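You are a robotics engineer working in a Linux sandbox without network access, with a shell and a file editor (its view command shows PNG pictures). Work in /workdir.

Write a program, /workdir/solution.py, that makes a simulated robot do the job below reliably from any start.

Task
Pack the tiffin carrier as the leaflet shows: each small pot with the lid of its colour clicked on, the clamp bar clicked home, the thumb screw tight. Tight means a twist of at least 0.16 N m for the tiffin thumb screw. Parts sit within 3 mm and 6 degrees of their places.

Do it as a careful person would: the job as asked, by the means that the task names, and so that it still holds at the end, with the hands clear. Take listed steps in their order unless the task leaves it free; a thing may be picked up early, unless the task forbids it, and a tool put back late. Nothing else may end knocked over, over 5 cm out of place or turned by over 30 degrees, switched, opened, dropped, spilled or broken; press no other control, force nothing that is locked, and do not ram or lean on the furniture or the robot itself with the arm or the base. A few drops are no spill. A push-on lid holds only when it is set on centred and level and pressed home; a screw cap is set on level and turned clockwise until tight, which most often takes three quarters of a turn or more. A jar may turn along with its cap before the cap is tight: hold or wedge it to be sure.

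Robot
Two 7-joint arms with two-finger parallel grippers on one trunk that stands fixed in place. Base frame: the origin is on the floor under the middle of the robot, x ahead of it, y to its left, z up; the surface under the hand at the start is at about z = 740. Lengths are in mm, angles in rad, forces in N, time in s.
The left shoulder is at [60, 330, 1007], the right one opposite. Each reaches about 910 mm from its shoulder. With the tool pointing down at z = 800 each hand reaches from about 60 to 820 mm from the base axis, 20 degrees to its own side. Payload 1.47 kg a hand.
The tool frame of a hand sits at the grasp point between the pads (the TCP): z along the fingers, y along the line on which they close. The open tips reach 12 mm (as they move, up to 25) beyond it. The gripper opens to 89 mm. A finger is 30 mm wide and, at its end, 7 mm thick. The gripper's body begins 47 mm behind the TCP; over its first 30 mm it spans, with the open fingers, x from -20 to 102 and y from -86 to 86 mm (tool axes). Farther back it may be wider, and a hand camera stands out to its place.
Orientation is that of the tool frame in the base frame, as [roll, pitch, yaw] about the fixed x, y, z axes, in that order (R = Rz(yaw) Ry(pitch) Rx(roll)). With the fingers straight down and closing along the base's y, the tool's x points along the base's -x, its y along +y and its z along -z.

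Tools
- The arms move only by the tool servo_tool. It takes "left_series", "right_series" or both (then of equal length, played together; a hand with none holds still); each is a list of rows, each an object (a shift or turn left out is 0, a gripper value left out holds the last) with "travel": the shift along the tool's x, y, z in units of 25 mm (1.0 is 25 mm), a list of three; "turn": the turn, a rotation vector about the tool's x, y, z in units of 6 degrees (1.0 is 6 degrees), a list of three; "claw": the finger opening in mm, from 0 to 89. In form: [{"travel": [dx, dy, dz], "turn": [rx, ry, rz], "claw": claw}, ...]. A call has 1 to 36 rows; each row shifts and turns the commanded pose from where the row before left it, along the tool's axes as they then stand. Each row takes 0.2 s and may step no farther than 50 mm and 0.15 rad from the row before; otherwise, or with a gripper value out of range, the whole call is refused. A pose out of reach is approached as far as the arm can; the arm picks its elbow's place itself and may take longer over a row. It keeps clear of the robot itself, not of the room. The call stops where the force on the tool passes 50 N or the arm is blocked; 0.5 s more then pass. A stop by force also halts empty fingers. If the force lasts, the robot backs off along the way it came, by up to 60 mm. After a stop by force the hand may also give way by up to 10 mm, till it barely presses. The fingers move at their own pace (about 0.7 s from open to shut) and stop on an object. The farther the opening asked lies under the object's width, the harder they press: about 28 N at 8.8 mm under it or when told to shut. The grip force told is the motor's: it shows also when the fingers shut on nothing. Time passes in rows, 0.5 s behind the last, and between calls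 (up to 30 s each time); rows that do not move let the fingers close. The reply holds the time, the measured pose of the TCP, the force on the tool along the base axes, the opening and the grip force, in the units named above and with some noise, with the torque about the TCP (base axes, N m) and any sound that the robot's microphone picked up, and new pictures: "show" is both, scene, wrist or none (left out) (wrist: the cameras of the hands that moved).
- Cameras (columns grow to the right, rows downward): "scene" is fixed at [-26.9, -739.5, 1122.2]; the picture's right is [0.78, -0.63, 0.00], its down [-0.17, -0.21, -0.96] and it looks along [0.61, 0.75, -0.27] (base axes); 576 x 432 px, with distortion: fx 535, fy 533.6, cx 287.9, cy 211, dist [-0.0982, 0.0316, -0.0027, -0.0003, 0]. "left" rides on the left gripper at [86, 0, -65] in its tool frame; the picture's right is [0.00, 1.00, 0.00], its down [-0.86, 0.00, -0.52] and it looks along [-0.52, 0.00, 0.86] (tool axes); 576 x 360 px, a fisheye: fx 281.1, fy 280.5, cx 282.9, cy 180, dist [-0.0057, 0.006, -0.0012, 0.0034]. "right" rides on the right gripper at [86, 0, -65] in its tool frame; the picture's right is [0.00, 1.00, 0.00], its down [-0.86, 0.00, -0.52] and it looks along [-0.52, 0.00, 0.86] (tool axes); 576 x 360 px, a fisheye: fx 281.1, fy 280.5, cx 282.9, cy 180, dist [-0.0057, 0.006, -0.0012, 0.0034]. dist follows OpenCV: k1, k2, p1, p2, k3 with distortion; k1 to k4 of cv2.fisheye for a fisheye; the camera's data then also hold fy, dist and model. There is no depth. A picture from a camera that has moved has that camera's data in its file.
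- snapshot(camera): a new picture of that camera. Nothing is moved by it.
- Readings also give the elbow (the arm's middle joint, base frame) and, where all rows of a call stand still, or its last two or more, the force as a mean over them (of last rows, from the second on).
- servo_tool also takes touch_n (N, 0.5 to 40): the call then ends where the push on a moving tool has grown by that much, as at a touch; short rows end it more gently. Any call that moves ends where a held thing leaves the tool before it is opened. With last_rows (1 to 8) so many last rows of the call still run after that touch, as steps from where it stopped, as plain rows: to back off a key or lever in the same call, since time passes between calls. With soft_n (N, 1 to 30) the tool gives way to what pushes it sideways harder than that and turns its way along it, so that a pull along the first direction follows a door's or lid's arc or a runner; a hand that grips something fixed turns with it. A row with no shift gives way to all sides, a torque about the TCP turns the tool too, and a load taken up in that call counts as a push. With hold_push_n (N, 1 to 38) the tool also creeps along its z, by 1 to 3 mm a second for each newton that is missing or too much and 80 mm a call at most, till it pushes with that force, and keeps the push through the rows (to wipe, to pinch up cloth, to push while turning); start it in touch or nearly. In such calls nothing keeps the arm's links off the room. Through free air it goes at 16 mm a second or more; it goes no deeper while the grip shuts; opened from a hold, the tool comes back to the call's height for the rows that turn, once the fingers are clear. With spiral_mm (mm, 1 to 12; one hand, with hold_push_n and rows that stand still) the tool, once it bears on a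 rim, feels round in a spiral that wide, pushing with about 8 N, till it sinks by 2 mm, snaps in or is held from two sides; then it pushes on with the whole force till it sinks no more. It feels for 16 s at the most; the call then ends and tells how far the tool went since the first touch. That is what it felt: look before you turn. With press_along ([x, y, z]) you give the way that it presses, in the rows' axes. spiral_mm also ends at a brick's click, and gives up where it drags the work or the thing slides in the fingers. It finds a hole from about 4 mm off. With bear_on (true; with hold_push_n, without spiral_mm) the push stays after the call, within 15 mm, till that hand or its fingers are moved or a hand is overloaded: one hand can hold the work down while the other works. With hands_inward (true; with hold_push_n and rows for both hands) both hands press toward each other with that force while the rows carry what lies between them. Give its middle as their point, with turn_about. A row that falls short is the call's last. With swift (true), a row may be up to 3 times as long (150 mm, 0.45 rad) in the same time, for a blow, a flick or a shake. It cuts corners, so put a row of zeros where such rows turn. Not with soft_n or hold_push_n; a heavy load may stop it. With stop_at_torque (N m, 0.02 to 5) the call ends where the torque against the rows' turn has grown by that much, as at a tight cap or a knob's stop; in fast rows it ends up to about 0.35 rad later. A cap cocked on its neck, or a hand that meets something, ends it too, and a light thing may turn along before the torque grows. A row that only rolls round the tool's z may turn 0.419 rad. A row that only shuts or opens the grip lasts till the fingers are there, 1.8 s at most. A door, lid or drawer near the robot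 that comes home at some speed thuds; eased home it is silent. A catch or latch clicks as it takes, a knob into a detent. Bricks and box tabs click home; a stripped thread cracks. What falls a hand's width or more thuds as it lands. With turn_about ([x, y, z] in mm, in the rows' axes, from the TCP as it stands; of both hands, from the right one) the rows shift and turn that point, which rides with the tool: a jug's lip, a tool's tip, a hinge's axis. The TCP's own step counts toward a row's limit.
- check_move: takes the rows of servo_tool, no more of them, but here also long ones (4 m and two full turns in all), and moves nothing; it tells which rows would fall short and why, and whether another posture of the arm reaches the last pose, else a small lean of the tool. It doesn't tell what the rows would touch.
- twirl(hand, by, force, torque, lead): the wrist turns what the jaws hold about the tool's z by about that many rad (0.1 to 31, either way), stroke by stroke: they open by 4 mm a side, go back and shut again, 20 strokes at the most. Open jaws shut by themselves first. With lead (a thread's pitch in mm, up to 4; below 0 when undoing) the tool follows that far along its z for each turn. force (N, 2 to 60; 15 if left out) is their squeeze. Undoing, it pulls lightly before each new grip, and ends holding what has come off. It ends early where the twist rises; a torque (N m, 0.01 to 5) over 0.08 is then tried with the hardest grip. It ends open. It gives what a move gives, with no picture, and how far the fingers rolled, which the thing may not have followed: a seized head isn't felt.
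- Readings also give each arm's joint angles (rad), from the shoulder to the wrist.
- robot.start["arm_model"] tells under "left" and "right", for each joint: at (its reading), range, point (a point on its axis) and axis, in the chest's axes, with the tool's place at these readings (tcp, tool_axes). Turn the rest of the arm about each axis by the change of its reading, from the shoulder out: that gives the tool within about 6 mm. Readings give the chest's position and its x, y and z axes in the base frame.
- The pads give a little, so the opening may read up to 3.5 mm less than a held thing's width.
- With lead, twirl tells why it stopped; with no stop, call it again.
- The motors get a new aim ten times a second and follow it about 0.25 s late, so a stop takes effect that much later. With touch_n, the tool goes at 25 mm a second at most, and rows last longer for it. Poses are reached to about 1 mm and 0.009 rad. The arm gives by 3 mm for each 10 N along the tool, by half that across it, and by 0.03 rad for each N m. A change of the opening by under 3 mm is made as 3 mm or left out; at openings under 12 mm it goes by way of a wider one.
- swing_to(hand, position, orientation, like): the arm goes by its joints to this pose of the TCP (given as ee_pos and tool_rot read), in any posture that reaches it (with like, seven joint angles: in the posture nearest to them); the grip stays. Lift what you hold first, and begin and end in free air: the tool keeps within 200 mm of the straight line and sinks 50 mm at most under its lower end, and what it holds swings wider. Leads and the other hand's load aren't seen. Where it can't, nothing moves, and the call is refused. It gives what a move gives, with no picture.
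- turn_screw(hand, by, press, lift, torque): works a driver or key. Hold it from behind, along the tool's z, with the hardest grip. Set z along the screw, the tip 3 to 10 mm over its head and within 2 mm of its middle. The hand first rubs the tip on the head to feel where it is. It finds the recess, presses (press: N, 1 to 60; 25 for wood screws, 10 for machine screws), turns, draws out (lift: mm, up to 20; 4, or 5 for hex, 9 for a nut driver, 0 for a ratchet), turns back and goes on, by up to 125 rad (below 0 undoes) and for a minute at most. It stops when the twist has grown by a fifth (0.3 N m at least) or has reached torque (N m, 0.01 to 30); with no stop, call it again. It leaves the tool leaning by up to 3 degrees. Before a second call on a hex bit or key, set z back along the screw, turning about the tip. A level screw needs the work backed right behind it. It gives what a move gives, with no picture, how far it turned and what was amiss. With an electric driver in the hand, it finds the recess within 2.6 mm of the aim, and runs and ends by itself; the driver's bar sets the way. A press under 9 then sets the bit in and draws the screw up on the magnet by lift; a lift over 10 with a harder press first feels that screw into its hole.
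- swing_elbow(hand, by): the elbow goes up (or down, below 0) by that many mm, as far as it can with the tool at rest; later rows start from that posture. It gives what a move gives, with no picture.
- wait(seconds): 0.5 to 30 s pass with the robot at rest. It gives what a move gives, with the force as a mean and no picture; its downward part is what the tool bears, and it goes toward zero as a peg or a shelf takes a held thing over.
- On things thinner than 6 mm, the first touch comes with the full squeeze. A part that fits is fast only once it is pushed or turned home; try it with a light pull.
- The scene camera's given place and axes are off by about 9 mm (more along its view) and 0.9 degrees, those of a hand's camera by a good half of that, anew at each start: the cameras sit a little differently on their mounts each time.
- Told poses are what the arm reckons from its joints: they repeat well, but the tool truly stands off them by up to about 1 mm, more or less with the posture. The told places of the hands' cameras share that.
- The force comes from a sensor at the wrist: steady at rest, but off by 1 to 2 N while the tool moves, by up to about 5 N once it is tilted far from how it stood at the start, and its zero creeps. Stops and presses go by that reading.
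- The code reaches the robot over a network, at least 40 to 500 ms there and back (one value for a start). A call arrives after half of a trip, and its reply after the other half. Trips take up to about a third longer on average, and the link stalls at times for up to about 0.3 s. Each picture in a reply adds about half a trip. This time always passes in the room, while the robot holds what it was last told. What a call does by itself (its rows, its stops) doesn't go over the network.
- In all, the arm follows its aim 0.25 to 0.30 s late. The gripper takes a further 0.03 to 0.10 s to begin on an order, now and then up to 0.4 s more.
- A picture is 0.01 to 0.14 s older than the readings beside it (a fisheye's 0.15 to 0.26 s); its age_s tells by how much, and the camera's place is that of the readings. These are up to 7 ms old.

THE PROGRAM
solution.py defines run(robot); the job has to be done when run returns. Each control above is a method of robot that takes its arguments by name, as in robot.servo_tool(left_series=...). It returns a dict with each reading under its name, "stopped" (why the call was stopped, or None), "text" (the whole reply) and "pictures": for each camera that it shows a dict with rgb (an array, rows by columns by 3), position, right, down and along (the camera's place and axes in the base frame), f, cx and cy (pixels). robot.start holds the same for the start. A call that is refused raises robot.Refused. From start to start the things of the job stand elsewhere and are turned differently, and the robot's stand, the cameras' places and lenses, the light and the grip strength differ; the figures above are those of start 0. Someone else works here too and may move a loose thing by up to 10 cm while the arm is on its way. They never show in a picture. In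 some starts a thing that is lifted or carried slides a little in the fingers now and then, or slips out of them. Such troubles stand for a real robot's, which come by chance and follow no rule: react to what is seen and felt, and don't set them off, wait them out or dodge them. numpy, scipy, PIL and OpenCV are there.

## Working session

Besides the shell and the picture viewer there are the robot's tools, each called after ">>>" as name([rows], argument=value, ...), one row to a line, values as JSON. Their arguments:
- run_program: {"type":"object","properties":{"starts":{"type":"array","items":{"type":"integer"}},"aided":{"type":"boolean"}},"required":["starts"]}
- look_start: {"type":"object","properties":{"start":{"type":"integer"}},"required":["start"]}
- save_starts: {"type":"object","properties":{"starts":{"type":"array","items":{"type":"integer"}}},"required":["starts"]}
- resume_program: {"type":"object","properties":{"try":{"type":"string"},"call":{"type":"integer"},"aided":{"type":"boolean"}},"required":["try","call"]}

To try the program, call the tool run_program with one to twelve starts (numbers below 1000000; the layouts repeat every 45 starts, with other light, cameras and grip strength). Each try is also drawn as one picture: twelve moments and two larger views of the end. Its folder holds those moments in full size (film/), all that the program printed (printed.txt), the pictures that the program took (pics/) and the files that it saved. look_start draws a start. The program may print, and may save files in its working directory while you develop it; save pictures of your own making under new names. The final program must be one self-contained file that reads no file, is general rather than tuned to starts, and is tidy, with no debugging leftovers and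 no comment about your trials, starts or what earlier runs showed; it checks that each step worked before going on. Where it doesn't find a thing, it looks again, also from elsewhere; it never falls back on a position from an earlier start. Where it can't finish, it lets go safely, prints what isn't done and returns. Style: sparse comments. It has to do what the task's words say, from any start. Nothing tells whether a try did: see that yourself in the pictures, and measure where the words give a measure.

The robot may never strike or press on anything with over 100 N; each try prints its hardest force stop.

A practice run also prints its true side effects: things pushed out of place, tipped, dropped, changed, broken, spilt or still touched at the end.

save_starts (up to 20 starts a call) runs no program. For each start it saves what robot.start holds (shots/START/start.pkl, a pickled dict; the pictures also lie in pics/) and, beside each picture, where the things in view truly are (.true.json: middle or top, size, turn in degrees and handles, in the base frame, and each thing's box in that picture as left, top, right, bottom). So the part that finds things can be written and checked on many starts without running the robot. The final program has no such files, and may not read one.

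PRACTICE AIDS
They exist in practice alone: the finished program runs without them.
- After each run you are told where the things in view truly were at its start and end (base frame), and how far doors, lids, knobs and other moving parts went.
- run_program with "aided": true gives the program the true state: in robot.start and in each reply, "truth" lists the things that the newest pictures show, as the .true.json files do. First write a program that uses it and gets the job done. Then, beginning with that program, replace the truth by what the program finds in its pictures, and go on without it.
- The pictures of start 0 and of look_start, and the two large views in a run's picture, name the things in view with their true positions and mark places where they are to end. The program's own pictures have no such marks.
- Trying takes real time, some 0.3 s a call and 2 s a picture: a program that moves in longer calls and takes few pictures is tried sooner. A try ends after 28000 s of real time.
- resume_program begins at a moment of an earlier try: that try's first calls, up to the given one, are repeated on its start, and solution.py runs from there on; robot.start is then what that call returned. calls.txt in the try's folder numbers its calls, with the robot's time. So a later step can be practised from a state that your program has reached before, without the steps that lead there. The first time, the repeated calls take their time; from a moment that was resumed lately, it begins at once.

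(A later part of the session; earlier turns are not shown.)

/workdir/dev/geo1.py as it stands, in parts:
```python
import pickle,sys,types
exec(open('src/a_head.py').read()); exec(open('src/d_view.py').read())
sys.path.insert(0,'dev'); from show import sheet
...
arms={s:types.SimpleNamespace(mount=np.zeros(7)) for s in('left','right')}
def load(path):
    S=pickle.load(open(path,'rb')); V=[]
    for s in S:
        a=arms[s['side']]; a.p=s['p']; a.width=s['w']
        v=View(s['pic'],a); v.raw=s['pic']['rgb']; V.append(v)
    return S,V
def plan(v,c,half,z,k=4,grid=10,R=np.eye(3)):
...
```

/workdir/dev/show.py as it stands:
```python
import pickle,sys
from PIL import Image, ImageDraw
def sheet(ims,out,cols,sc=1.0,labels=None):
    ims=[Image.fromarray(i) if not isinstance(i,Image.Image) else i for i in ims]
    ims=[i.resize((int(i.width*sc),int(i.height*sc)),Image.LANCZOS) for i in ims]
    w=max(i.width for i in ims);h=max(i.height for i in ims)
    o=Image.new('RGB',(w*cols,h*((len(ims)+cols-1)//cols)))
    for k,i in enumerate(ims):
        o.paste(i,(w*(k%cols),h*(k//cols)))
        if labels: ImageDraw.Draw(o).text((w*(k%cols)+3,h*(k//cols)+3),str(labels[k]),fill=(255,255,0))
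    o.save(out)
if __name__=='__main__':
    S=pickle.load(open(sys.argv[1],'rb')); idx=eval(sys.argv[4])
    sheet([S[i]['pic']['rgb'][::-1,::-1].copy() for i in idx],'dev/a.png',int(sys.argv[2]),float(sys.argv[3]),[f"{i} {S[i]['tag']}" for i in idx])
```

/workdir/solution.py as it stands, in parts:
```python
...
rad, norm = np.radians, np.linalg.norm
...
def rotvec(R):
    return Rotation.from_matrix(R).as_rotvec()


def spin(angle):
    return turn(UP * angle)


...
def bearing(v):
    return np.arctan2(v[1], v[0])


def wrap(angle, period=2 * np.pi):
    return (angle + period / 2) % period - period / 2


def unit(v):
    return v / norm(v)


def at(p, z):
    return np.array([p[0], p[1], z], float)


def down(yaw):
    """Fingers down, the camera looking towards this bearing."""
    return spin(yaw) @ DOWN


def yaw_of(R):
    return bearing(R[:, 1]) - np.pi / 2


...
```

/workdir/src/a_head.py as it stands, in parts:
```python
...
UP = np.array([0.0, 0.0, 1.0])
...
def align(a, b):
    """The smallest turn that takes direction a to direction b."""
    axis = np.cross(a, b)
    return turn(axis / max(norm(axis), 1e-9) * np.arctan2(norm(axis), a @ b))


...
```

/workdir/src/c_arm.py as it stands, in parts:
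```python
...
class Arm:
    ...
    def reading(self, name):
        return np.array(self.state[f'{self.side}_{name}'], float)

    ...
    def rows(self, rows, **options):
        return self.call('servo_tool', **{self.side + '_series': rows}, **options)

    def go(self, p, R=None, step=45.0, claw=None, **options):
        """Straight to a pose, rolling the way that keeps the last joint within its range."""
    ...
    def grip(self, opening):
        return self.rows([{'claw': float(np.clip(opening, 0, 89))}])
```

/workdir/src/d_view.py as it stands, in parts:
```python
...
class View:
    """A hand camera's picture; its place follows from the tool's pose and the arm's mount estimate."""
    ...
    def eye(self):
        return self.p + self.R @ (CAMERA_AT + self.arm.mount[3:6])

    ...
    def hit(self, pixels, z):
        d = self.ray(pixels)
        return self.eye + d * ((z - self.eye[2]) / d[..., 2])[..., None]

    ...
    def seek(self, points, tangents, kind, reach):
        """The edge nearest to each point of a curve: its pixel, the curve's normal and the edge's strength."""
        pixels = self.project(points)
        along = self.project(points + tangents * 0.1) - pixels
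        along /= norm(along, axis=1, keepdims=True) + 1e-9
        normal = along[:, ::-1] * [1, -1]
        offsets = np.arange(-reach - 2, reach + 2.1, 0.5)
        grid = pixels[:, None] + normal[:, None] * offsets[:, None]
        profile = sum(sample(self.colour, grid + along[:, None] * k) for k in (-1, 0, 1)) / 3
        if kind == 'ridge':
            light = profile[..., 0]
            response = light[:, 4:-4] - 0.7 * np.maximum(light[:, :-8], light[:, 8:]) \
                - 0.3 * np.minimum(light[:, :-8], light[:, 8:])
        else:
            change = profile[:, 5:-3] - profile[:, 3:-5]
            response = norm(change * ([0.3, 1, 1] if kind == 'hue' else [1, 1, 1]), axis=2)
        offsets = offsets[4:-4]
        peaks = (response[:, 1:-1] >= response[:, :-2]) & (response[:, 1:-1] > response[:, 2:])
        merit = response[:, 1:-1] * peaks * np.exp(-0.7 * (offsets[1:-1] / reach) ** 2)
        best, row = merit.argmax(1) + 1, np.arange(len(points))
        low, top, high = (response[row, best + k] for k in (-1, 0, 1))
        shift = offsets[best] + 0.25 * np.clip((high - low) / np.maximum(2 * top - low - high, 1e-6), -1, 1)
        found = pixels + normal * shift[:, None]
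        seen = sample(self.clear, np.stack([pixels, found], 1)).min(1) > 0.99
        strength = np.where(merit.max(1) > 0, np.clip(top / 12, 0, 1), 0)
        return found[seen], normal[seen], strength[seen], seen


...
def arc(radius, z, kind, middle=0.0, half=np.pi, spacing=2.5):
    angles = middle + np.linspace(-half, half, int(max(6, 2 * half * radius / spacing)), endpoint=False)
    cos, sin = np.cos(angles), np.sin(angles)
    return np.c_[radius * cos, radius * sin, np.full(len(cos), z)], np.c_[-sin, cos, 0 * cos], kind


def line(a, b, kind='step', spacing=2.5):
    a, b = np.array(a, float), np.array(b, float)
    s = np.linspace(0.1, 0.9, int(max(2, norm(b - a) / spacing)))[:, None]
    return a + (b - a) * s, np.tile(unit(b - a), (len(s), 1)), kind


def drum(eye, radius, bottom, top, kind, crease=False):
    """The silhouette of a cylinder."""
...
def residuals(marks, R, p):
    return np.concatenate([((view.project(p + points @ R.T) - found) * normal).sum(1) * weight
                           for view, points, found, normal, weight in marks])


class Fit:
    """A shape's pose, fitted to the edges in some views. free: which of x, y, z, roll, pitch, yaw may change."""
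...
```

View /workdir/dev/a.png

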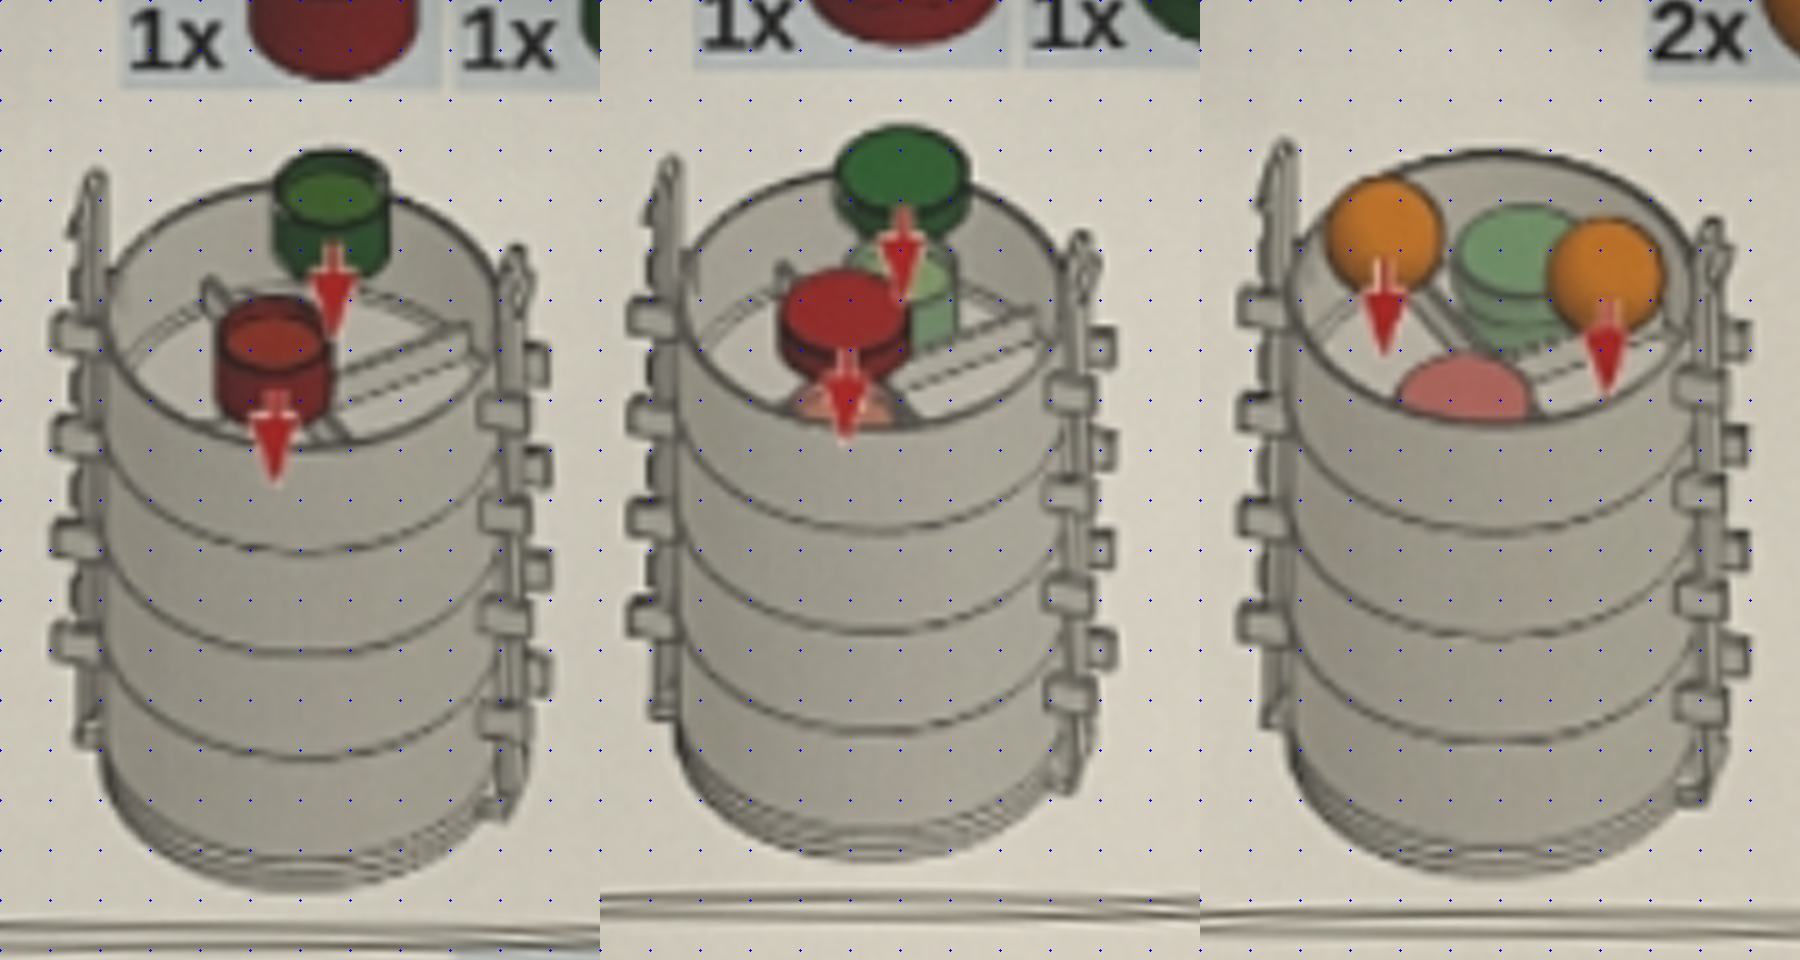

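```bash
cd /workdir; python3 - <<'E'
import re
s=open('src/d_view.py').read()
s=s.replace("""        offsets = np.arange(-reach - 2, reach + 2.1, 0.5)
        grid = pixels[:, None] + normal[:, None] * offsets[:, None]
""","""        zoom = np.ones(len(points))
        if kind == 'ridge':
            zoom = np.clip(0.8 * self.focal[0] / norm(points - self.eye, axis=1), 1, 2.5)
        offsets = np.arange(-reach - 2, reach + 2.1, 0.5)
        grid = pixels[:, None] + (normal * zoom[:, None])[:, None] * offsets[:, None]
""")
s=s.replace("found = pixels + normal * shift[:, None]","found = pixels + normal * (shift * zoom)[:, None]")
open('src/d_view.py','w').write(s)
s=open('src/c_arm.py').read()
s+='''
    def settle(self, p, R):
        for _ in range(4):
            if norm(self.p - p) < 0.5 and norm(rotvec(self.R.T @ R)) < 0.006:
                break
            self.go(p, R)

    def shift(self, by, **options):
        return self.go(self.p + by, **options)

    def look(self):
        return View(self.rows([{}], show='wrist')['pictures'][self.side], self)
'''
open('src/c_arm.py','w').write(s)
E
cat > src/e_shapes.py <<'E'


def tin_rim(eye):
    return [arc(TIN_RADIUS, TIN_HEIGHT, 'ridge')]


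def tin_lugs(eye):
    curves = []
    for end in (-1, 1):
        slope = -end * unit(eye - [end * 65, 0, LUG_TOP])[[0, 2]]
        start = 60.5 + (TIN_HEIGHT - LUG_TOP + 1) * max(0, slope[0] / abs(slope[1]))
        if start < 67:
            curves += [line([end * start, y, LUG_TOP], [end * 71, y, LUG_TOP], 'ridge', 0.7) for y in (-10.8, 10.8)]
    return curves


def tin_shape(eye):
    return tin_rim(eye) + tin_lugs(eye)


def frame_shape(level=0.0):
    """The frame's outline above this height; the uprights stand on its x axis."""
    def shape(eye):
        curves = [] if level else [arc(58, BASE_HEIGHT, 'step')]
        for end in (-1, 1):
            corners = np.array([[end * x, y, 0] for x in (61.3, 64.3) for y in (-7.5, 7.5)])
            angles = [wrap(bearing(corner - eye) - bearing(corners.mean(0) - eye)) for corner in corners]
            for corner in corners[[np.argmin(angles), np.argmax(angles)]]:
                curves.append(line(at(corner, level + 5), at(corner, 198), 'step', 2.5 if not level else 1.5))
            curves.append(line([end * 62.8, -4.5, FRAME_HEIGHT], [end * 62.8, 4.5, FRAME_HEIGHT], 'ridge', 0.7))
        return curves
    return shape
E
cat > src/b_dims.py <<'E'


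BOARD, TABLE = 752.0, 740.0
TIN_RADIUS, TIN_HEIGHT, LUG_TOP = 57.4, 45.0, 38.3
BASE_HEIGHT, FRAME_HEIGHT = 6.3, 209.0
E
cat > dev/t2.py <<'E'


import pickle
SHOTS=[]; TRUTH={}
def brief(a, tag=''):
    s=a.state
    print(tag, 'p',a.p,'yaw %.1f'%np.degrees(yaw_of(a.R)),'F',a.force,'T',a.reading('torque'),'w',a.width,'gf',a.reading('grasp_force'),s['stopped'],[l for l in s['text'].split('\n') if not l.startswith(('left_','right_','chest','clock')) and 'joints allow' not in l])
def upd(r):
    for t in r.get('truth') or []: TRUTH[t['name']]=t
def look(a,tag=''):
    r=a.rows([{}],show='wrist'); upd(r)
    SHOTS.append(dict(tag=tag,side=a.side,pic=r['pictures'][a.side],p=a.p,R=a.R,w=a.width,truth=r.get('truth')))
    pickle.dump(SHOTS,open('shots.pkl','wb'))
    return View(r['pictures'][a.side],a)
def tr(n):
    t=TRUTH[n]; print('   TRUE',n,t['centre'],t['yaw'],t['tilt'],t['foot_top_z']); return t
def setup(robot):
    np.set_printoptions(precision=2,suppress=True,linewidth=200)
    st=dict(robot.start); upd(st)
    L,Rr=Arm(robot,'left',st),Arm(robot,'right',st)
    L.mount=np.array([-.4/57.3,.38/57.3,-.45/57.3,1.2,-1.3,1.3,-.004]); Rr.mount=np.array([0,0,.48/57.3,-4.95,-.8,2.46,.001])
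    return L,Rr
def desc(f): return f"{f.p} rot {np.degrees(Rotation.from_matrix(f.R).as_euler('xyz'))} sc {f.score:.2f} n {f.count}"
E
cat > dev/t3.py <<'E'
def run(robot):
    a,Rr=setup(robot)
    Rr.go([380,-300,1050],down(rad(-60)))
    F=np.array([450,90,752.]); RF=spin(rad(-90))
    vs=[]
    for y in (90,270):
        a.go(at(F,1010),down(rad(y))); vs.append(look(a,'frame'))
    f=Fit(vs,frame_shape(),F,RF,'xyc'); print('frame',desc(f)); F,RF=f.p,f.R
    for k,name in enumerate(['rice tin','dal tin','egg curry tin','divided tin']):
        t=tr(name); c=at(t['centre'],752); Rt=spin(rad(t['yaw']))
        s=min((1,-1),key=lambda s:abs(norm((c+s*57*Rt[:,1]-a.shoulder)[:2])-400))
        out=s*Rt[:,1]; g=c+56.8*out
        R=down(bearing(out)-np.pi/2)   # tool y outwards
        a.go(at(g,1010),R,claw=30)
        a.go(at(g,797+25+25),R)
        v=look(a,'pre'); f=Fit([v],tin_shape,c,Rt,'xyzabc'); print(name,desc(f))
        f=Fit([v],tin_shape,c,Rt,'xyc'); print(name,desc(f))
        out=s*f.R[:,1]; g=f.p+56.8*out; R=down(bearing(out)-np.pi/2)
        a.go(at(g,797+25+5),R)
        a.go(at(g,797+25-17),R,step=2,touch_n=4); brief(a,'down')
        a.grip(0); brief(a,'grip')
        hp,hR=a.R.T@(f.p-a.p),a.R.T@f.R
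        a.shift([0,0,20],step=5); brief(a,'lift')
        v=look(a,'held'); f=Fit([v],tin_shape,a.p+a.R@hp,a.R@hR,'xyzabc'); print('held',desc(f)); tr(name)
        a.go(at(a.p,1030),step=25)
        # place with the hand on the near side
        want=spin(rad(0)) @ RF
        opts=[RF,RF@spin(np.pi)]
        want=min(opts,key=lambda W:(W@hR.T@-hp)[0])
        R=want@hR.T; a.go(at(F,972)-R@hp,R,step=25)
        v=look(a,'hover'); f=Fit([v],tin_shape,a.p+a.R@hp,a.R@hR,'xyzabc'); print('hover',desc(f)); tr(name)
        hp,hR=a.R.T@(f.p-a.p),a.R.T@f.R; R=want@hR.T
        a.go(at(F,964)-R@hp,R); a.settle(at(F,964)-R@hp,R); brief(a,'set')
        a.go(at(F,915)-R@hp,R,step=2,touch_n=5); brief(a,'in'); look(a,'in'); tr(name)
        z=758+40*k
        if z+12<915: a.go(at(F,z+12)-R@hp,R,step=5,touch_n=5); brief(a,'low')
        a.go(at(F,z-8)-R@hp,R,step=1,touch_n=5); brief(a,'seat'); print('bottom',(a.p+a.R@hp))
        a.grip(16); brief(a,'open'); look(a,'open'); tr(name); tr('tiffin frame')
        a.go(at(a.p,1010)); v=look(a,'after')
        f=Fit([v],tin_shape,at(F,z),RF,'xyzabc'); print('after',desc(f)); tr(name)
        f=Fit([v],frame_shape(z+45-752),F,RF,'xyc'); print('frame',desc(f))
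E
cat > dev/mk.sh <<'E'
#!/bin/bash
cd /workdir; cat src/*.py "$@" > solution.py; python3 -m py_compile solution.py
E
chmod +x dev/mk.sh; dev/mk.sh dev/t2.py dev/t3.py
```

```text
(no output)
```

>>> run_program(starts=[1], aided=true)

```text
start 1: the program ran to its end; ended at 199 s after 101 calls; force stops 0; side effects: none; picture: runs/006_start1/film.png
truly, at the start (base frame, mm): rice tin middle [543.0, 249.0, 774.0], turned 177.0 degrees; dal tin middle [512.0, 433.0, 774.0], turned -154.0 degrees; egg curry tin middle [310.0, 513.0, 774.0], turned -103.0 degrees; divided tin middle [320.0, 265.0, 774.0], turned -90.0 degrees; chutney pot middle [267.0, 128.0, 764.0], turned 131.0 degrees; laddoo middle [288.0, -330.0, 768.0], turned 47.0 degrees; pickle pot middle [329.0, -164.0, 764.0], turned -161.0 degrees; laddoo middle [321.0, 9.0, 768.0], turned 168.0 degrees; tiffin lid middle [463.0, -56.0, 765.0], turned 86.0 degrees; chutney pot lid middle [247.0, 6.0, 758.0], turned 12.0 degrees; pickle pot lid middle [417.0, -276.0, 758.0], turned -28.0 degrees; tiffin clamp bar middle [485.0, -255.0, 770.0], turned -90.0 degrees; tiffin thumb screw middle [273.0, -255.0, 767.0], turned 116.0 degrees; tiffin frame middle [450.0, 90.0, 856.0], turned -90.0 degrees; tiffin parts board middle [400.0, 90.0, 757.0], turned -90.0 degrees; tiffin leaflet middle [737.0, 22.0, 873.0], turned -89.0 degrees
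truly, at the end (base frame, mm): rice tin middle [451.0, 89.0, 780.0], turned -90.0 degrees; dal tin middle [512.0, 433.0, 774.0], turned -154.0 degrees; egg curry tin middle [448.0, 92.0, 823.0], turned 90.0 degrees; divided tin middle [448.0, 89.0, 865.0], turned 90.0 degrees; chutney pot middle [267.0, 128.0, 764.0], turned 131.0 degrees; laddoo middle [288.0, -330.0, 768.0], turned 47.0 degrees; pickle pot middle [329.0, -164.0, 764.0], turned -161.0 degrees; laddoo middle [321.0, 9.0, 768.0], turned 168.0 degrees; tiffin lid middle [463.0, -56.0, 765.0], turned 86.0 degrees; chutney pot lid middle [247.0, 6.0, 758.0], turned 12.0 degrees; pickle pot lid middle [417.0, -276.0, 758.0], turned -28.0 degrees; tiffin clamp bar middle [485.0, -255.0, 770.0], turned -90.0 degrees; tiffin thumb screw middle [275.0, -254.0, 767.0], turned 26.0 degrees; tiffin frame middle [450.0, 90.0, 856.0], turned -90.0 degrees; tiffin parts board middle [400.0, 90.0, 757.0], turned -90.0 degrees; tiffin leaflet middle [737.0, 22.0, 873.0], turned -89.0 degrees
ame [450.0, 90.0, 856.0] -90.0 0 [752.0, 961.0]
after [462.93  84.41 834.99] rot [ 20.36  -1.58 -91.22] sc 0.35 n 186
   TRUE egg curry tin [448.0, 92.0, 823.0] 90.0 7 [791.0, 855.0]
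frame [448.99  89.48 752.  ] rot [  0.    0.  -90.6] sc 0.88 n 187
   TRUE divided tin [320.0, 265.0, 774.0] -90.0 0 [752.0, 797.0]
divided tin [319.99 263.99 751.16] rot [ -0.37   0.05 -90.14] sc 0.95 n 158
divided tin [320.68 264.22 752.  ] rot [  0.     0.   -90.06] sc 0.82 n 158
down p [378.  263.6 806.2] yaw -90.2 F [-0.7  0.  -0.1] T [ 0.01 -0.09  0.  ] w 30.0 gf 0.0 None ['hardest press of base, trunk or arm so far: 57 N', 'stops so far: 6']
grip p [377.9 263.7 805.9] yaw -90.2 F [-0.5  0.1 -0.2] T [ 0.   -0.09 -0.01] w 5.7 gf 27.4 None ['hardest press of base, trunk or arm so far: 57 N', 'stops so far: 6']
lift p [378.3 264.2 825.9] yaw -90.2 F [-0.6  0.2 -2.1] T [-0.02 -0.14 -0.01] w 5.7 gf 27.2 None ['hardest press of base, trunk or arm so far: 57 N', 'stops so far: 6']
held [322.09 263.81 770.83] rot [ -0.31   0.21 -89.53] sc 0.89 n 121
   TRUE divided tin [322.0, 265.0, 794.0] -89.0 0 [771.0, 817.0]
hover [449.89  90.05 969.75] rot [-0.47  0.05 91.03] sc 0.77 n 122
   TRUE divided tin [449.0, 90.0, 993.0] 91.0 1 [970.0, 1017.0]
set p [ 394.7   90.6 1021. ] yaw 89.0 F [-0.4  0.4 -1.7] T [-0.07  0.02  0.  ] w 5.7 gf 27.0 None ['hardest press of base, trunk or arm so far: 57 N', 'stops so far: 6']
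in p [394.3  90.7 970.5] yaw 89.0 F [-0.7 -0.2 -1.9] T [ 0.04 -0.02  0.  ] w 5.7 gf 27.5 None ['hardest press of base, trunk or arm so far: 57 N', 'stops so far: 6']
   TRUE divided tin [450.0, 90.0, 938.0] 90.0 1 [915.0, 962.0]
low p [395.6  90.4 946.2] yaw 89.0 F [-0.4  0.1 -1.6] T [-0.01  0.01  0.01] w 5.7 gf 27.5 None ['hardest press of base, trunk or arm so far: 57 N', 'stops so far: 6']
seat p [394.9  90.2 925.8] yaw 88.9 F [-0.4  0.  -1.9] T [0.   0.01 0.  ] w 5.7 gf 27.2 None ['hardest press of base, trunk or arm so far: 57 N', 'stops so far: 6']
bottom [450.34  89.39 869.5 ]
open p [395.2  90.  926. ] yaw 89.0 F [-0.7 -0.1 -0.9] T [ 0.02 -0.09 -0.01] w 15.9 gf 0.1 None ['hardest press of base, trunk or arm so far: 57 N', 'stops so far: 6']
   TRUE divided tin [448.0, 89.0, 865.0] 90.0 12 [829.0, 901.0]
   TRUE tiffin frame [450.0, 90.0, 856.0] -90.0 0 [752.0, 961.0]
after [464.83  87.03 867.61] rot [ 18.81  -3.22 -90.53] sc 0.34 n 173
   TRUE divided tin [448.0, 89.0, 865.0] 90.0 12 [829.0, 901.0]
frame [449.84  90.38 752.  ] rot [  0.     0.   -90.51] sc 0.87 n 80
```

```bash
cd /workdir; sed -n 1,58p runs/006_start1/printed.txt | cut -c1-260 | sed 's/hardest press of base, trunk or arm so far/HP/'; python3 dev/show.py runs/006_start1/shots.pkl 4 0.8 "[2,3,4,5,6,7,8,9]"
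```

```text
frame [450.3   89.82 752.  ] rot [  0.     0.   -89.94] sc 0.95 n 954
   TRUE rice tin [543.0, 249.0, 774.0] 177.0 0 [752.0, 797.0]
rice tin [544.02 248.19 750.69] rot [  0.84   0.61 177.26] sc 0.86 n 157
rice tin [543.   249.46 752.  ] rot [  0.     0.   177.03] sc 0.66 n 157
down p [546.3 305.9 805.9] yaw -3.1 F [-0.2 -0.4 -0.4] T [ 0.06 -0.02  0.01] w 29.7 gf 0.1 None []
grip p [546.2 306.  805.9] yaw -3.1 F [-0.9 -0.3  0.2] T [ 0.03 -0.05  0.  ] w 5.7 gf 27.1 None []
lift p [546.  305.6 826.7] yaw -3.1 F [-0.2  0.  -3. ] T [ 0.17 -0.04  0.01] w 5.7 gf 27.6 None []
held [543.61 252.07 773.44] rot [ -0.3    0.81 177.92] sc 0.84 n 115
   TRUE rice tin [543.0, 250.0, 794.0] 177.0 0 [771.0, 817.0]
hover [448.2   91.3  971.17] rot [  0.28   0.06 -89.9 ] sc 0.68 n 120
   TRUE rice tin [448.0, 91.0, 994.0] -90.0 0 [972.0, 1017.0]
set p [ 394.3   88.9 1019.7] yaw 89.8 F [-0.6  0.4 -3.1] T [-0.06  0.07  0.01] w 5.7 gf 27.2 None []
in p [394.4  89.  969.8] yaw 89.7 F [-0.4 -0.3 -3. ] T [0.04 0.11 0.  ] w 5.7 gf 26.8 None []
   TRUE rice tin [450.0, 89.0, 938.0] -90.0 1 [914.0, 961.0]
low p [394.6  88.2 824.2] yaw 89.6 F [-0.2  0.1 -2.6] T [-0.02  0.14  0.  ] w 5.7 gf 27.5 None []
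seat p [394.8  89.3 812.5] yaw 89.7 F [ 0.   0.  -2.4] T [-0.01  0.06  0.01] w 5.7 gf 27.7 stopped in row 16 (left hand): the force on the tool changed by as much as was asked; the commanded pose now lies on the row's line, as far along as the tool got ["stopp
bottom [450.8   89.55 756.87]
open p [394.9  89.4 812.6] yaw 89.7 F [-0.4 -0.1 -0.4] T [ 0.01 -0.05  0.  ] w 15.9 gf 0.0 None []
   TRUE rice tin [451.0, 89.0, 780.0] -90.0 0 [758.0, 803.0]
   TRUE tiffin frame [450.0, 90.0, 856.0] -90.0 0 [752.0, 961.0]
after [451.89  88.83 756.23] rot [  0.65  -0.3  -90.32] sc 0.85 n 190
   TRUE rice tin [451.0, 89.0, 780.0] -90.0 0 [758.0, 803.0]
frame [450.28  89.82 752.  ] rot [  0.     0.   -90.69] sc 0.89 n 400
   TRUE dal tin [512.0, 433.0, 774.0] -154.0 0 [752.0, 797.0]
dal tin [512.99 432.74 750.66] rot [   0.73   -0.01 -153.81] sc 0.99 n 190
dal tin [512.31 433.1  752.  ] rot [   0.      0.   -153.83] sc 1.00 n 190
down p [482.6 459.6 920. ] yaw 25.2 F [-0.7 -0.2 -0.5] T [ 0.05 -0.1  -0.01] w 30.0 gf 0.0 stopped in row 20 (left hand): the arm was blocked (forearm on something outside); the commanded pose is now the measured one ['the left forearm leant on something, up t
grip p [482.1 459.3 919.2] yaw 24.9 F [-0.3  0.3 -0.6] T [-0.03 -0.03  0.  ] w 0.0 gf 22.7 None ['the left forearm leant on something, up to 49 N', 'HP: 57 N', 'stops so far: 4']
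lift p [481.7 458.7 919.6] yaw 24.7 F [-0.4 -0.2 -0.1] T [ 0.03 -0.05  0.  ] w 0.0 gf 22.9 stopped in row 2 (left hand): the arm was blocked (forearm on something outside); the commanded pose is now the measured one ['the left forearm leant on something, up to
held [513.25 433.61 750.85] rot [   0.46    0.39 -153.65] sc 0.98 n 169
   TRUE dal tin [512.0, 433.0, 774.0] -154.0 0 [752.0, 797.0]
hover [450.52 100.75 969.31] rot [ -2.23  11.4  -89.88] sc 0.23 n 181
   TRUE dal tin [512.0, 433.0, 774.0] -154.0 0 [752.0, 797.0]
set p [ 408.    99.2 1135.2] yaw 87.9 F [-0.5  0.2 -0.1] T [-0.03 -0.07  0.01] w 0.0 gf 22.5 None ['HP: 57 N', 'stops so far: 6']
in p [ 407.8   97.8 1087.2] yaw 88.4 F [-0.4  0.2 -0.5] T [-0.03 -0.04  0.02] w 0.0 gf 22.8 None ['HP: 57 N', 'stops so far: 6']
   TRUE dal tin [512.0, 433.0, 774.0] -154.0 0 [752.0, 797.0]
low p [406.3  98.7 981.3] yaw 88.4 F [ 0.   0.3 -0.6] T [-0.05  0.02  0.  ] w 0.0 gf 23.0 None ['HP: 57 N', 'stops so far: 6']
seat p [406.7  99.  959.9] yaw 88.5 F [-0.5  0.2 -0.4] T [-0.03 -0.07  0.01] w 0.0 gf 22.8 None ['HP: 57 N', 'stops so far: 6']
bottom [449.4   89.23 788.89]
open p [406.7  99.1 959.9] yaw 88.5 F [-0.7  0.4 -0.6] T [-0.07 -0.09  0.02] w 15.9 gf 0.0 None ['HP: 57 N', 'stops so far: 6']
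   TRUE dal tin [512.0, 433.0, 774.0] -154.0 0 [752.0, 797.0]
   TRUE tiffin frame [450.0, 90.0, 856.0] -90.0 0 [752.0, 961.0]
after [438.76  93.34 786.75] rot [-13.63   7.8  -90.19] sc 0.51 n 191
   TRUE dal tin [512.0, 433.0, 774.0] -154.0 0 [752.0, 797.0]
frame [447.48  90.41 752.  ] rot [  0.     0.   -93.17] sc 0.81 n 216
   TRUE egg curry tin [310.0, 513.0, 774.0] -103.0 0 [752.0, 797.0]
egg curry tin [309.96 512.63 751.25] rot [  -0.12   -0.   -103.33] sc 0.97 n 157
egg curry tin [310.49 512.75 752.  ] rot [   0.      0.   -103.26] sc 0.87 n 157
down p [366.3 499.9 804.3] yaw -103.5 F [-0.5  0.  -0.7] T [ 0.   -0.07  0.  ] w 30.0 gf 0.0 None ['HP: 57 N', 'stops so far: 6']
grip p [366.3 500.1 804.3] yaw -103.0 F [-0.1  0.4 -0.4] T [ 0.01 -0.04 -0.02] w 5.7 gf 27.7 None ['HP: 57 N', 'stops so far: 6']
lift p [366.  499.9 824.1] yaw -102.9 F [-0.4 -0.2 -3.3] T [ 0.   -0.19  0.  ] w 5.7 gf 27.4 None ['HP: 57 N', 'stops so far: 6']
held [311.78 511.52 771.05] rot [   0.37   -0.05 -102.94] sc 0.95 n 120
   TRUE egg curry tin [311.0, 512.0, 794.0] -103.0 1 [771.0, 818.0]
hover [447.49  90.67 969.68] rot [-0.21 -0.   90.79] sc 0.77 n 119
   TRUE egg curry tin [447.0, 90.0, 993.0] 91.0 1 [969.0, 1017.0]
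set p [ 394.    89.3 1019.2] yaw 89.7 F [-0.4 -0.1 -3.2] T [ 0.01  0.12 -0.01] w 5.7 gf 27.3 None ['HP: 57 N', 'stops so far: 6']
in p [395.1  89.3 969.4] yaw 89.7 F [-0.6  0.3 -3.4] T [-0.04  0.07  0.  ] w 5.7 gf 27.5 None ['HP: 57 N', 'stops so far: 6']
   TRUE egg curry tin [450.0, 89.0, 938.0] 90.0 1 [914.0, 962.0]
```

View /workdir/dev/a.png

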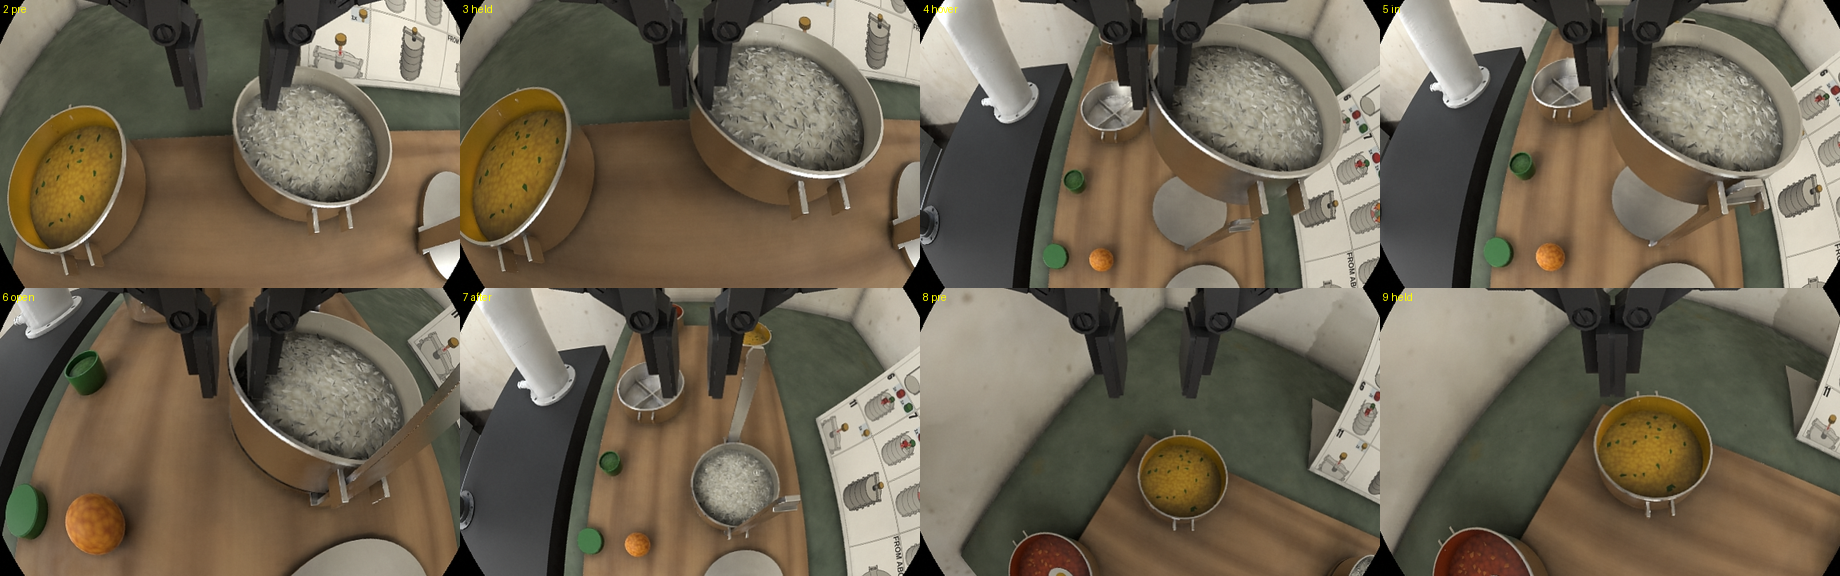

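```bash
cd /workdir; cat > dev/geo3.py <<'E'
exec(open('dev/geo1.py').read())
S,V=load('runs/005_start1/shots.pkl')
for s,m in pickle.load(open('dev/mount1.pkl','rb')).items(): arms[s].mount=m
for i in (14,15,16): print([ (t['centre'],t['yaw']) for t in S[i]['truth'] if 'screw' in t['name']])
def dims(views,shape,p,d0,free='xy',R=None):
    d=np.array(d0,float); p=np.array(p,float)
    for it in range(4):
        f=Fit(views,lambda e:shape(e,d),p,R,free,reaches=(4,2,2)); p=f.p
        def cost(d):
            g=Fit(views,lambda e:shape(e,d),p,R,free,reaches=(2,)); r=residuals(g.marks,g.R,g.p); return np.mean(np.log1p((r/.5)**2))
        for k in range(len(d)):
            c=[(cost(d+np.eye(len(d))[k]*s),s) for s in np.array([-2,-1,0,1,2])*(.6/(it+1))]; d[k]+=min(c)[1]
    print(d,p,f.score); return d,f
dims([V[i] for i in(5,6,7,8,9,12,14,15,16,17)],lambda e,d:drum(e,d[0],d[1],d[2],'hue'),[417.3,-275.7,752],[19.6,0,11.5])
dims([V[i] for i in(14,16,18)],lambda e,d:drum(e,d[0],d[1],d[2],'hue'),[272,-185,752],[17,0,24])
dims([V[i] for i in(5,7,8,19,20,21,22,24)],lambda e,d:drum(e,d[0],d[1],d[2],'step'),[462.7,-55.5,752],[10,11,25])
dims([V[i] for i in(5,7,8,19,20,21,22,24)],lambda e,d:[arc(d[0],d[1],'step')],[462.7,-55.5,752],[58.5,7])
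h=V[16].hit(np.array([575-346,359-283.]),774); print('holder',h)
dims([V[i] for i in(9,14,15,16,17)],lambda e,d:[arc(d[0],d[2],'step',spacing=1),arc(d[1],d[2],'step',spacing=.5)],at(h,752),[15,5,22])
dims([V[i] for i in(0,1,2,3,4,29)],lambda e,d:[arc(d[0],d[1],'ridge')],[512.5,433,752],[57.4,45])
ims=[plan(V[14],[275,-254],30,767,9,5),plan(V[15],[275,-254],30,767,9,5),plan(V[16],[275,-254],30,767,9,5)]
sheet(ims,'dev/a.png',3)
for i,px in((29,0),):
    pass
# food level: best photo-consistency
for name,c,I in(('dal',[512.5,433],(29,0,2)),('egg',[310,513],(30,1,4)),('rice',[543,249],(28,2,3))):
    out=[]
    for z in range(765,796,2):
        P=[cv2.GaussianBlur(plan(V[i],c,25,z,1,0).astype(np.float32).mean(2),(0,0),1) for i in I]; P=[p-cv2.GaussianBlur(p,(0,0),4) for p in P]
        out.append((sum(np.corrcoef(P[0].ravel(),p.ravel())[0,1] for p in P[1:]),z))
    print(name,max(out))
E
python3 dev/geo3.py
```

```text
[([275.0, -254.0, 767.0], 26.0)]
[([275.0, -254.0, 767.0], 26.0)]
[([275.0, -254.0, 767.0], 26.0)]
[19.6   0.95 11.65] [ 417.22 -275.68  752.  ] 0.8978393765591445
[18.65 -0.3  25.65] [ 271.3  -180.69  752.  ] 0.2536233322219898
[11.65 10.7  24.25] [463.19 -55.59 752.  ] 0.9165993772307401
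[58.6  7.2] [463.09 -55.5  752.  ] 0.9355413350760985
holder [ 340.56 -294.56  774.  ]
[17.5   7.5  22.15] [ 340.56 -296.2   752.  ] 0.15084498549678976
[57.1 45.3] [512.13 433.   752.  ] 0.983871
dal (np.float64(1.2598654411162928), 773)
egg (np.float64(1.7072431929606253), 775)
rice (np.float64(0.423002906407229), 779)
```

View /workdir/dev/a.png

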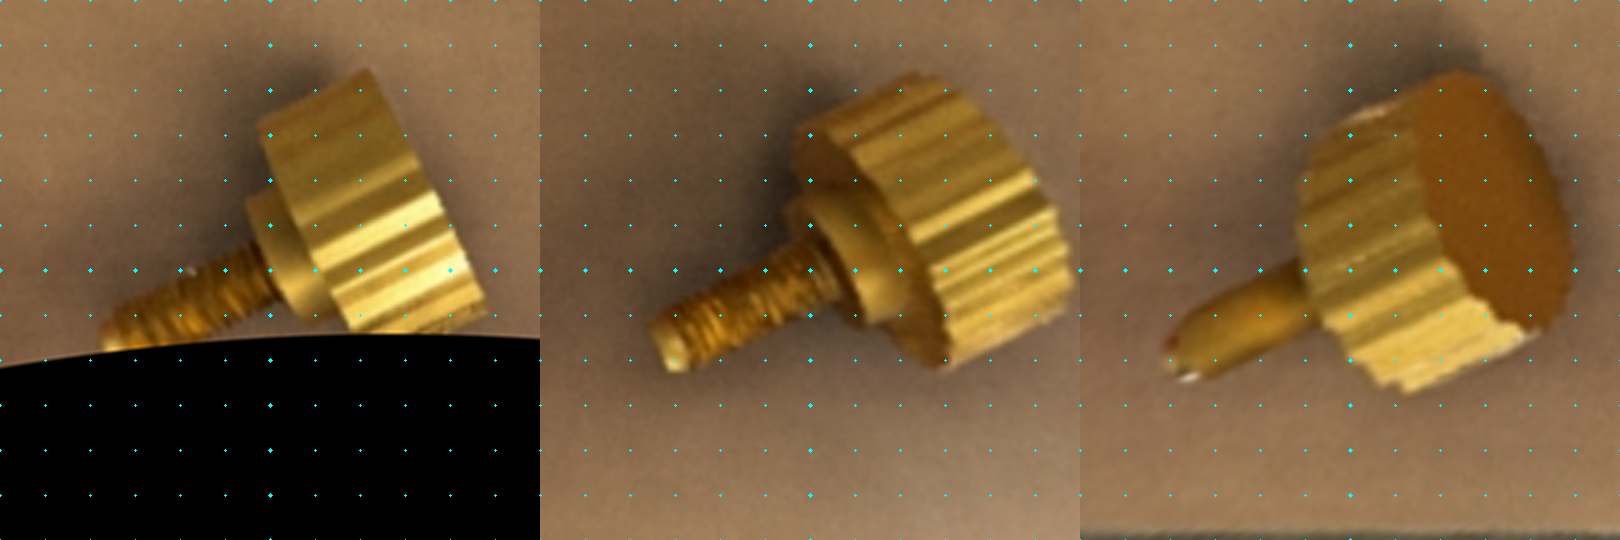

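```bash
cd /workdir; cat > dev/geo3.py <<'E'
exec(open('dev/geo1.py').read())
S,V=load('runs/005_start1/shots.pkl')
for s,m in pickle.load(open('dev/mount1.pkl','rb')).items(): arms[s].mount=m
ims=[plan(V[i],[340,-295],30,774,5,5) for i in (5,8,14,15,16,17)]
ims+=[plan(V[i],[463,-55.5],30,777,5,5) for i in (5,19,20,21,22,24)]
sheet(ims,'dev/a.png',6)
E
python3 dev/geo3.py
```

```text
(no output)
```

View /workdir/dev/a.png

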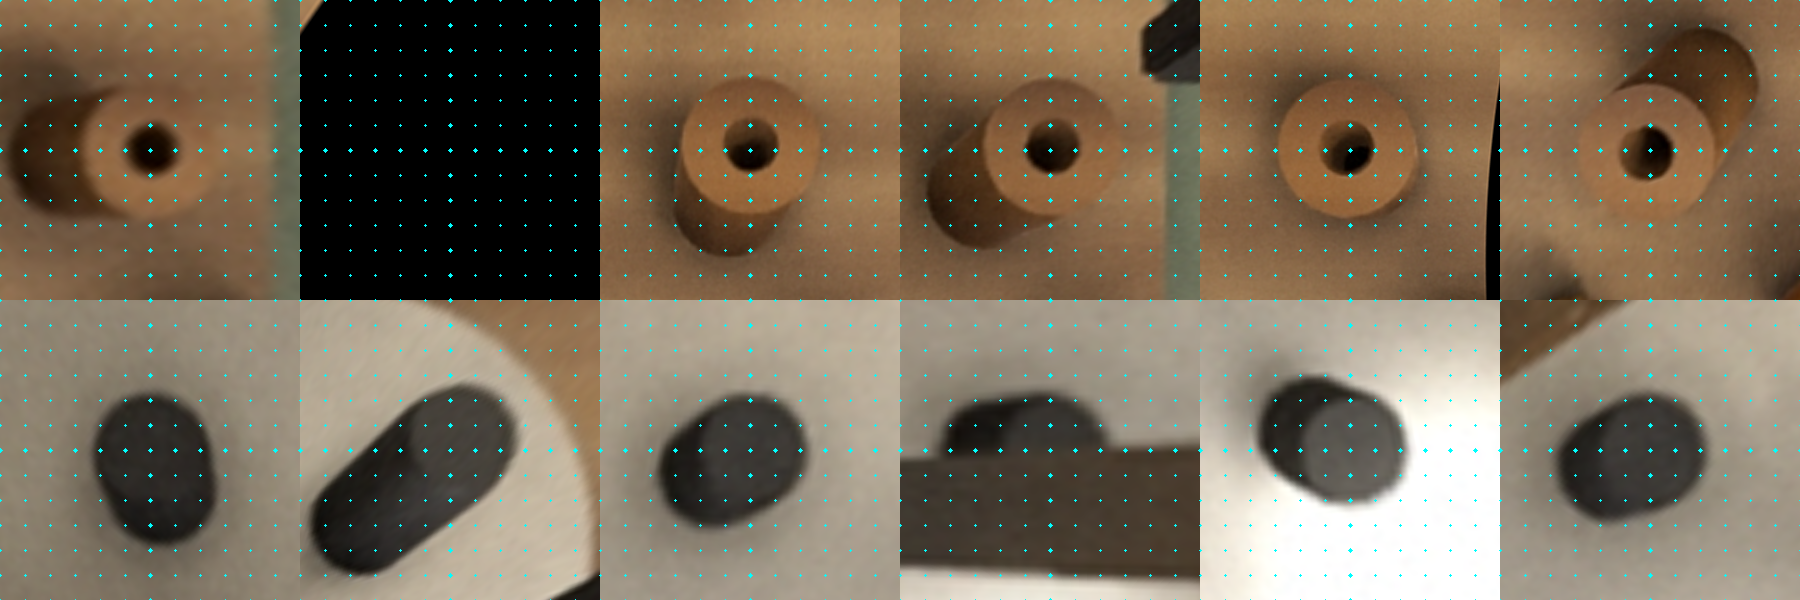

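```bash
cd /workdir; cat > src/b_dims.py <<'E'


BOARD, TABLE = 752.0, 740.0
TIN_RADIUS, TIN_HEIGHT, LUG_TOP = 57.3, 45.0, 38.3
BASE_HEIGHT, FRAME_HEIGHT = 6.3, 209.0
E
cat >> src/e_shapes.py <<'E'


def pot_shape(eye):
    return drum(eye, 16.8, 0.3, 24, 'hue')


def cap_shape(eye):
    return drum(eye, 19.6, 0.8, 11.6, 'hue')


def laddoo_shape(eye):
    middle = np.array([0, 0, 15.3])
    distance = norm(eye - middle)
    points, tangents, kind = arc(16.8 * np.sqrt(1 - (16.8 / distance) ** 2), 16.8 ** 2 / distance, 'hue', spacing=1.5)
    R = align(UP, unit(eye - middle))
    return [(middle + points @ R.T, tangents @ R.T, kind)]


def lid_shape(eye):
    return [arc(58.6, 7.2, 'step')] + drum(eye, 11.2, 10.5, 25.3, 'step')


def bar_shape(eye):
    curves = [arc(5.1, 16, 'step', spacing=1), arc(11, 16, 'step', bearing(eye) + np.pi, 1.2, 1)]
    for end in (-1, 1):
        curves += [line([end * x, -y, 12], [end * x, y, 12], spacing=1) for x, y in ((68.5, 11.8), (65.4, 8.6), (60.3, 8.6))]
        for side in (-1, 1):
            curves += [line([end * a, side * y, 12], [end * b, side * y, 12], spacing=1.5)
                       for a, b, y in ((12, 57, 8.6), (56, 68.5, 11.8))]
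    return curves


def screw_shape(eye):
    """Origin in the middle of the head, z away from the shank."""
    curves = drum(eye, 14.8, -7, 7, 'hue')
    for points, tangents, kind in drum(eye, 3.9, -30.5, -12, 'hue'):
        through = points + (eye - points) * ((-7 - points[:, 2]) / (eye[2] - points[:, 2] + 1e-6))[:, None]
        seen = (points[:, 2] < -12.5) & ((eye[2] < -7) | (norm(through[:, :2], axis=1) > 16))
        if seen.any():
            curves.append((points[seen], tangents[seen], kind))
    return curves


def holder_shape(eye):
    return [arc(5.4, 22, 'step', spacing=0.7), arc(14, 22, 'step', spacing=1.5)]
E
cat > dev/t3.py <<'E'
def roll_of(a,p,yaw): return wrap(yaw-bearing(p-a.shoulder)-np.pi)
def run(robot):
    a,Rr=setup(robot)
    Rr.go([380,-300,1050],down(rad(-90)))
    F=np.array([450,90,752.]); RF=spin(rad(-90))
    vs=[]
    for y in (90,270):
        a.go(at(F,1010),down(rad(y))); vs.append(look(a,'frame'))
    f=Fit(vs,frame_shape(),F,RF,'xyc'); print('frame',desc(f)); F,RF=f.p,f.R
    z=758
    for k,name in enumerate(['rice tin','dal tin','egg curry tin','divided tin']):
        t=tr(name); c=at(t['centre'],752); Rt=spin(rad(t['yaw']))
        s=min((1,-1),key=lambda s:abs(roll_of(a,c+s*57*Rt[:,1],bearing(s*Rt[:,1])-np.pi/2)))
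        out=s*Rt[:,1]; g=c+56.8*out
        R=down(bearing(out)-np.pi/2)   # tool y outwards
        a.go(at(g,1010),R,claw=26)
        a.go(at(g,797+25+25),R)
        v=look(a,'pre')
        f=Fit([v],tin_shape,c,Rt,'xyc'); print(name,desc(f))
        out=s*f.R[:,1]; g=f.p+56.2*out; R=down(bearing(out)-np.pi/2)
        a.go(at(g,797+25+5),R)
        a.go(at(g,797+25-16),R,step=2,touch_n=4); brief(a,'down')
        a.grip(0)
        hp,hR=a.R.T@(f.p-a.p),a.R.T@f.R
        a.go(at(a.p,1030),step=25)
        opts=[RF,RF@spin(np.pi)]
        want=min(opts,key=lambda W:(W@hR.T@-hp)[0])
        R=want@hR.T; a.go(at(F,972)-R@hp,R,step=25)
        v=look(a,'hover'); f=Fit([v],tin_shape,a.p+a.R@hp,a.R@hR,'xyzabc'); print('hover',desc(f)); tr(name)
        hp,hR=a.R.T@(f.p-a.p),a.R.T@f.R; R=want@hR.T
        a.go(at(F,964)-R@hp,R); a.settle(at(F,964)-R@hp,R)
        a.go(at(F,915)-R@hp,R,step=2,touch_n=5); brief(a,'in')
        if z+12<915: a.go(at(F,z+12)-R@hp,R,step=5,touch_n=5); brief(a,'low')
        a.settle(at(F,z+12)-R@hp,R)
        a.go(at(F,z-8)-R@hp,R,step=1,touch_n=5); brief(a,'seat'); print('bottom',(a.p+a.R@hp)); z=(a.p+a.R@hp)[2]
        a.grip(16)
        a.go(at(a.p,1010)); v=look(a,'after')
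        f=Fit([v],tin_shape,at(F,z),RF,'xyzabc'); print('after',desc(f)); tr(name)
        f=Fit([v],frame_shape(z+45-752),F,RF,'xyc'); print('frame',desc(f)); tr('tiffin frame')
        z+=42
    a.go([330,400,1050],down(rad(180)),claw=89); brief(a,'park')
E
sed -i "s/s\['stopped'\],\[l/(s['stopped'] or '')[:70],[l[:150]/; s/'chest','clock')/'chest','clock','stopped','stops so')/" dev/t2.py; dev/mk.sh dev/t2.py dev/t3.py
```

```text
(no output)
```

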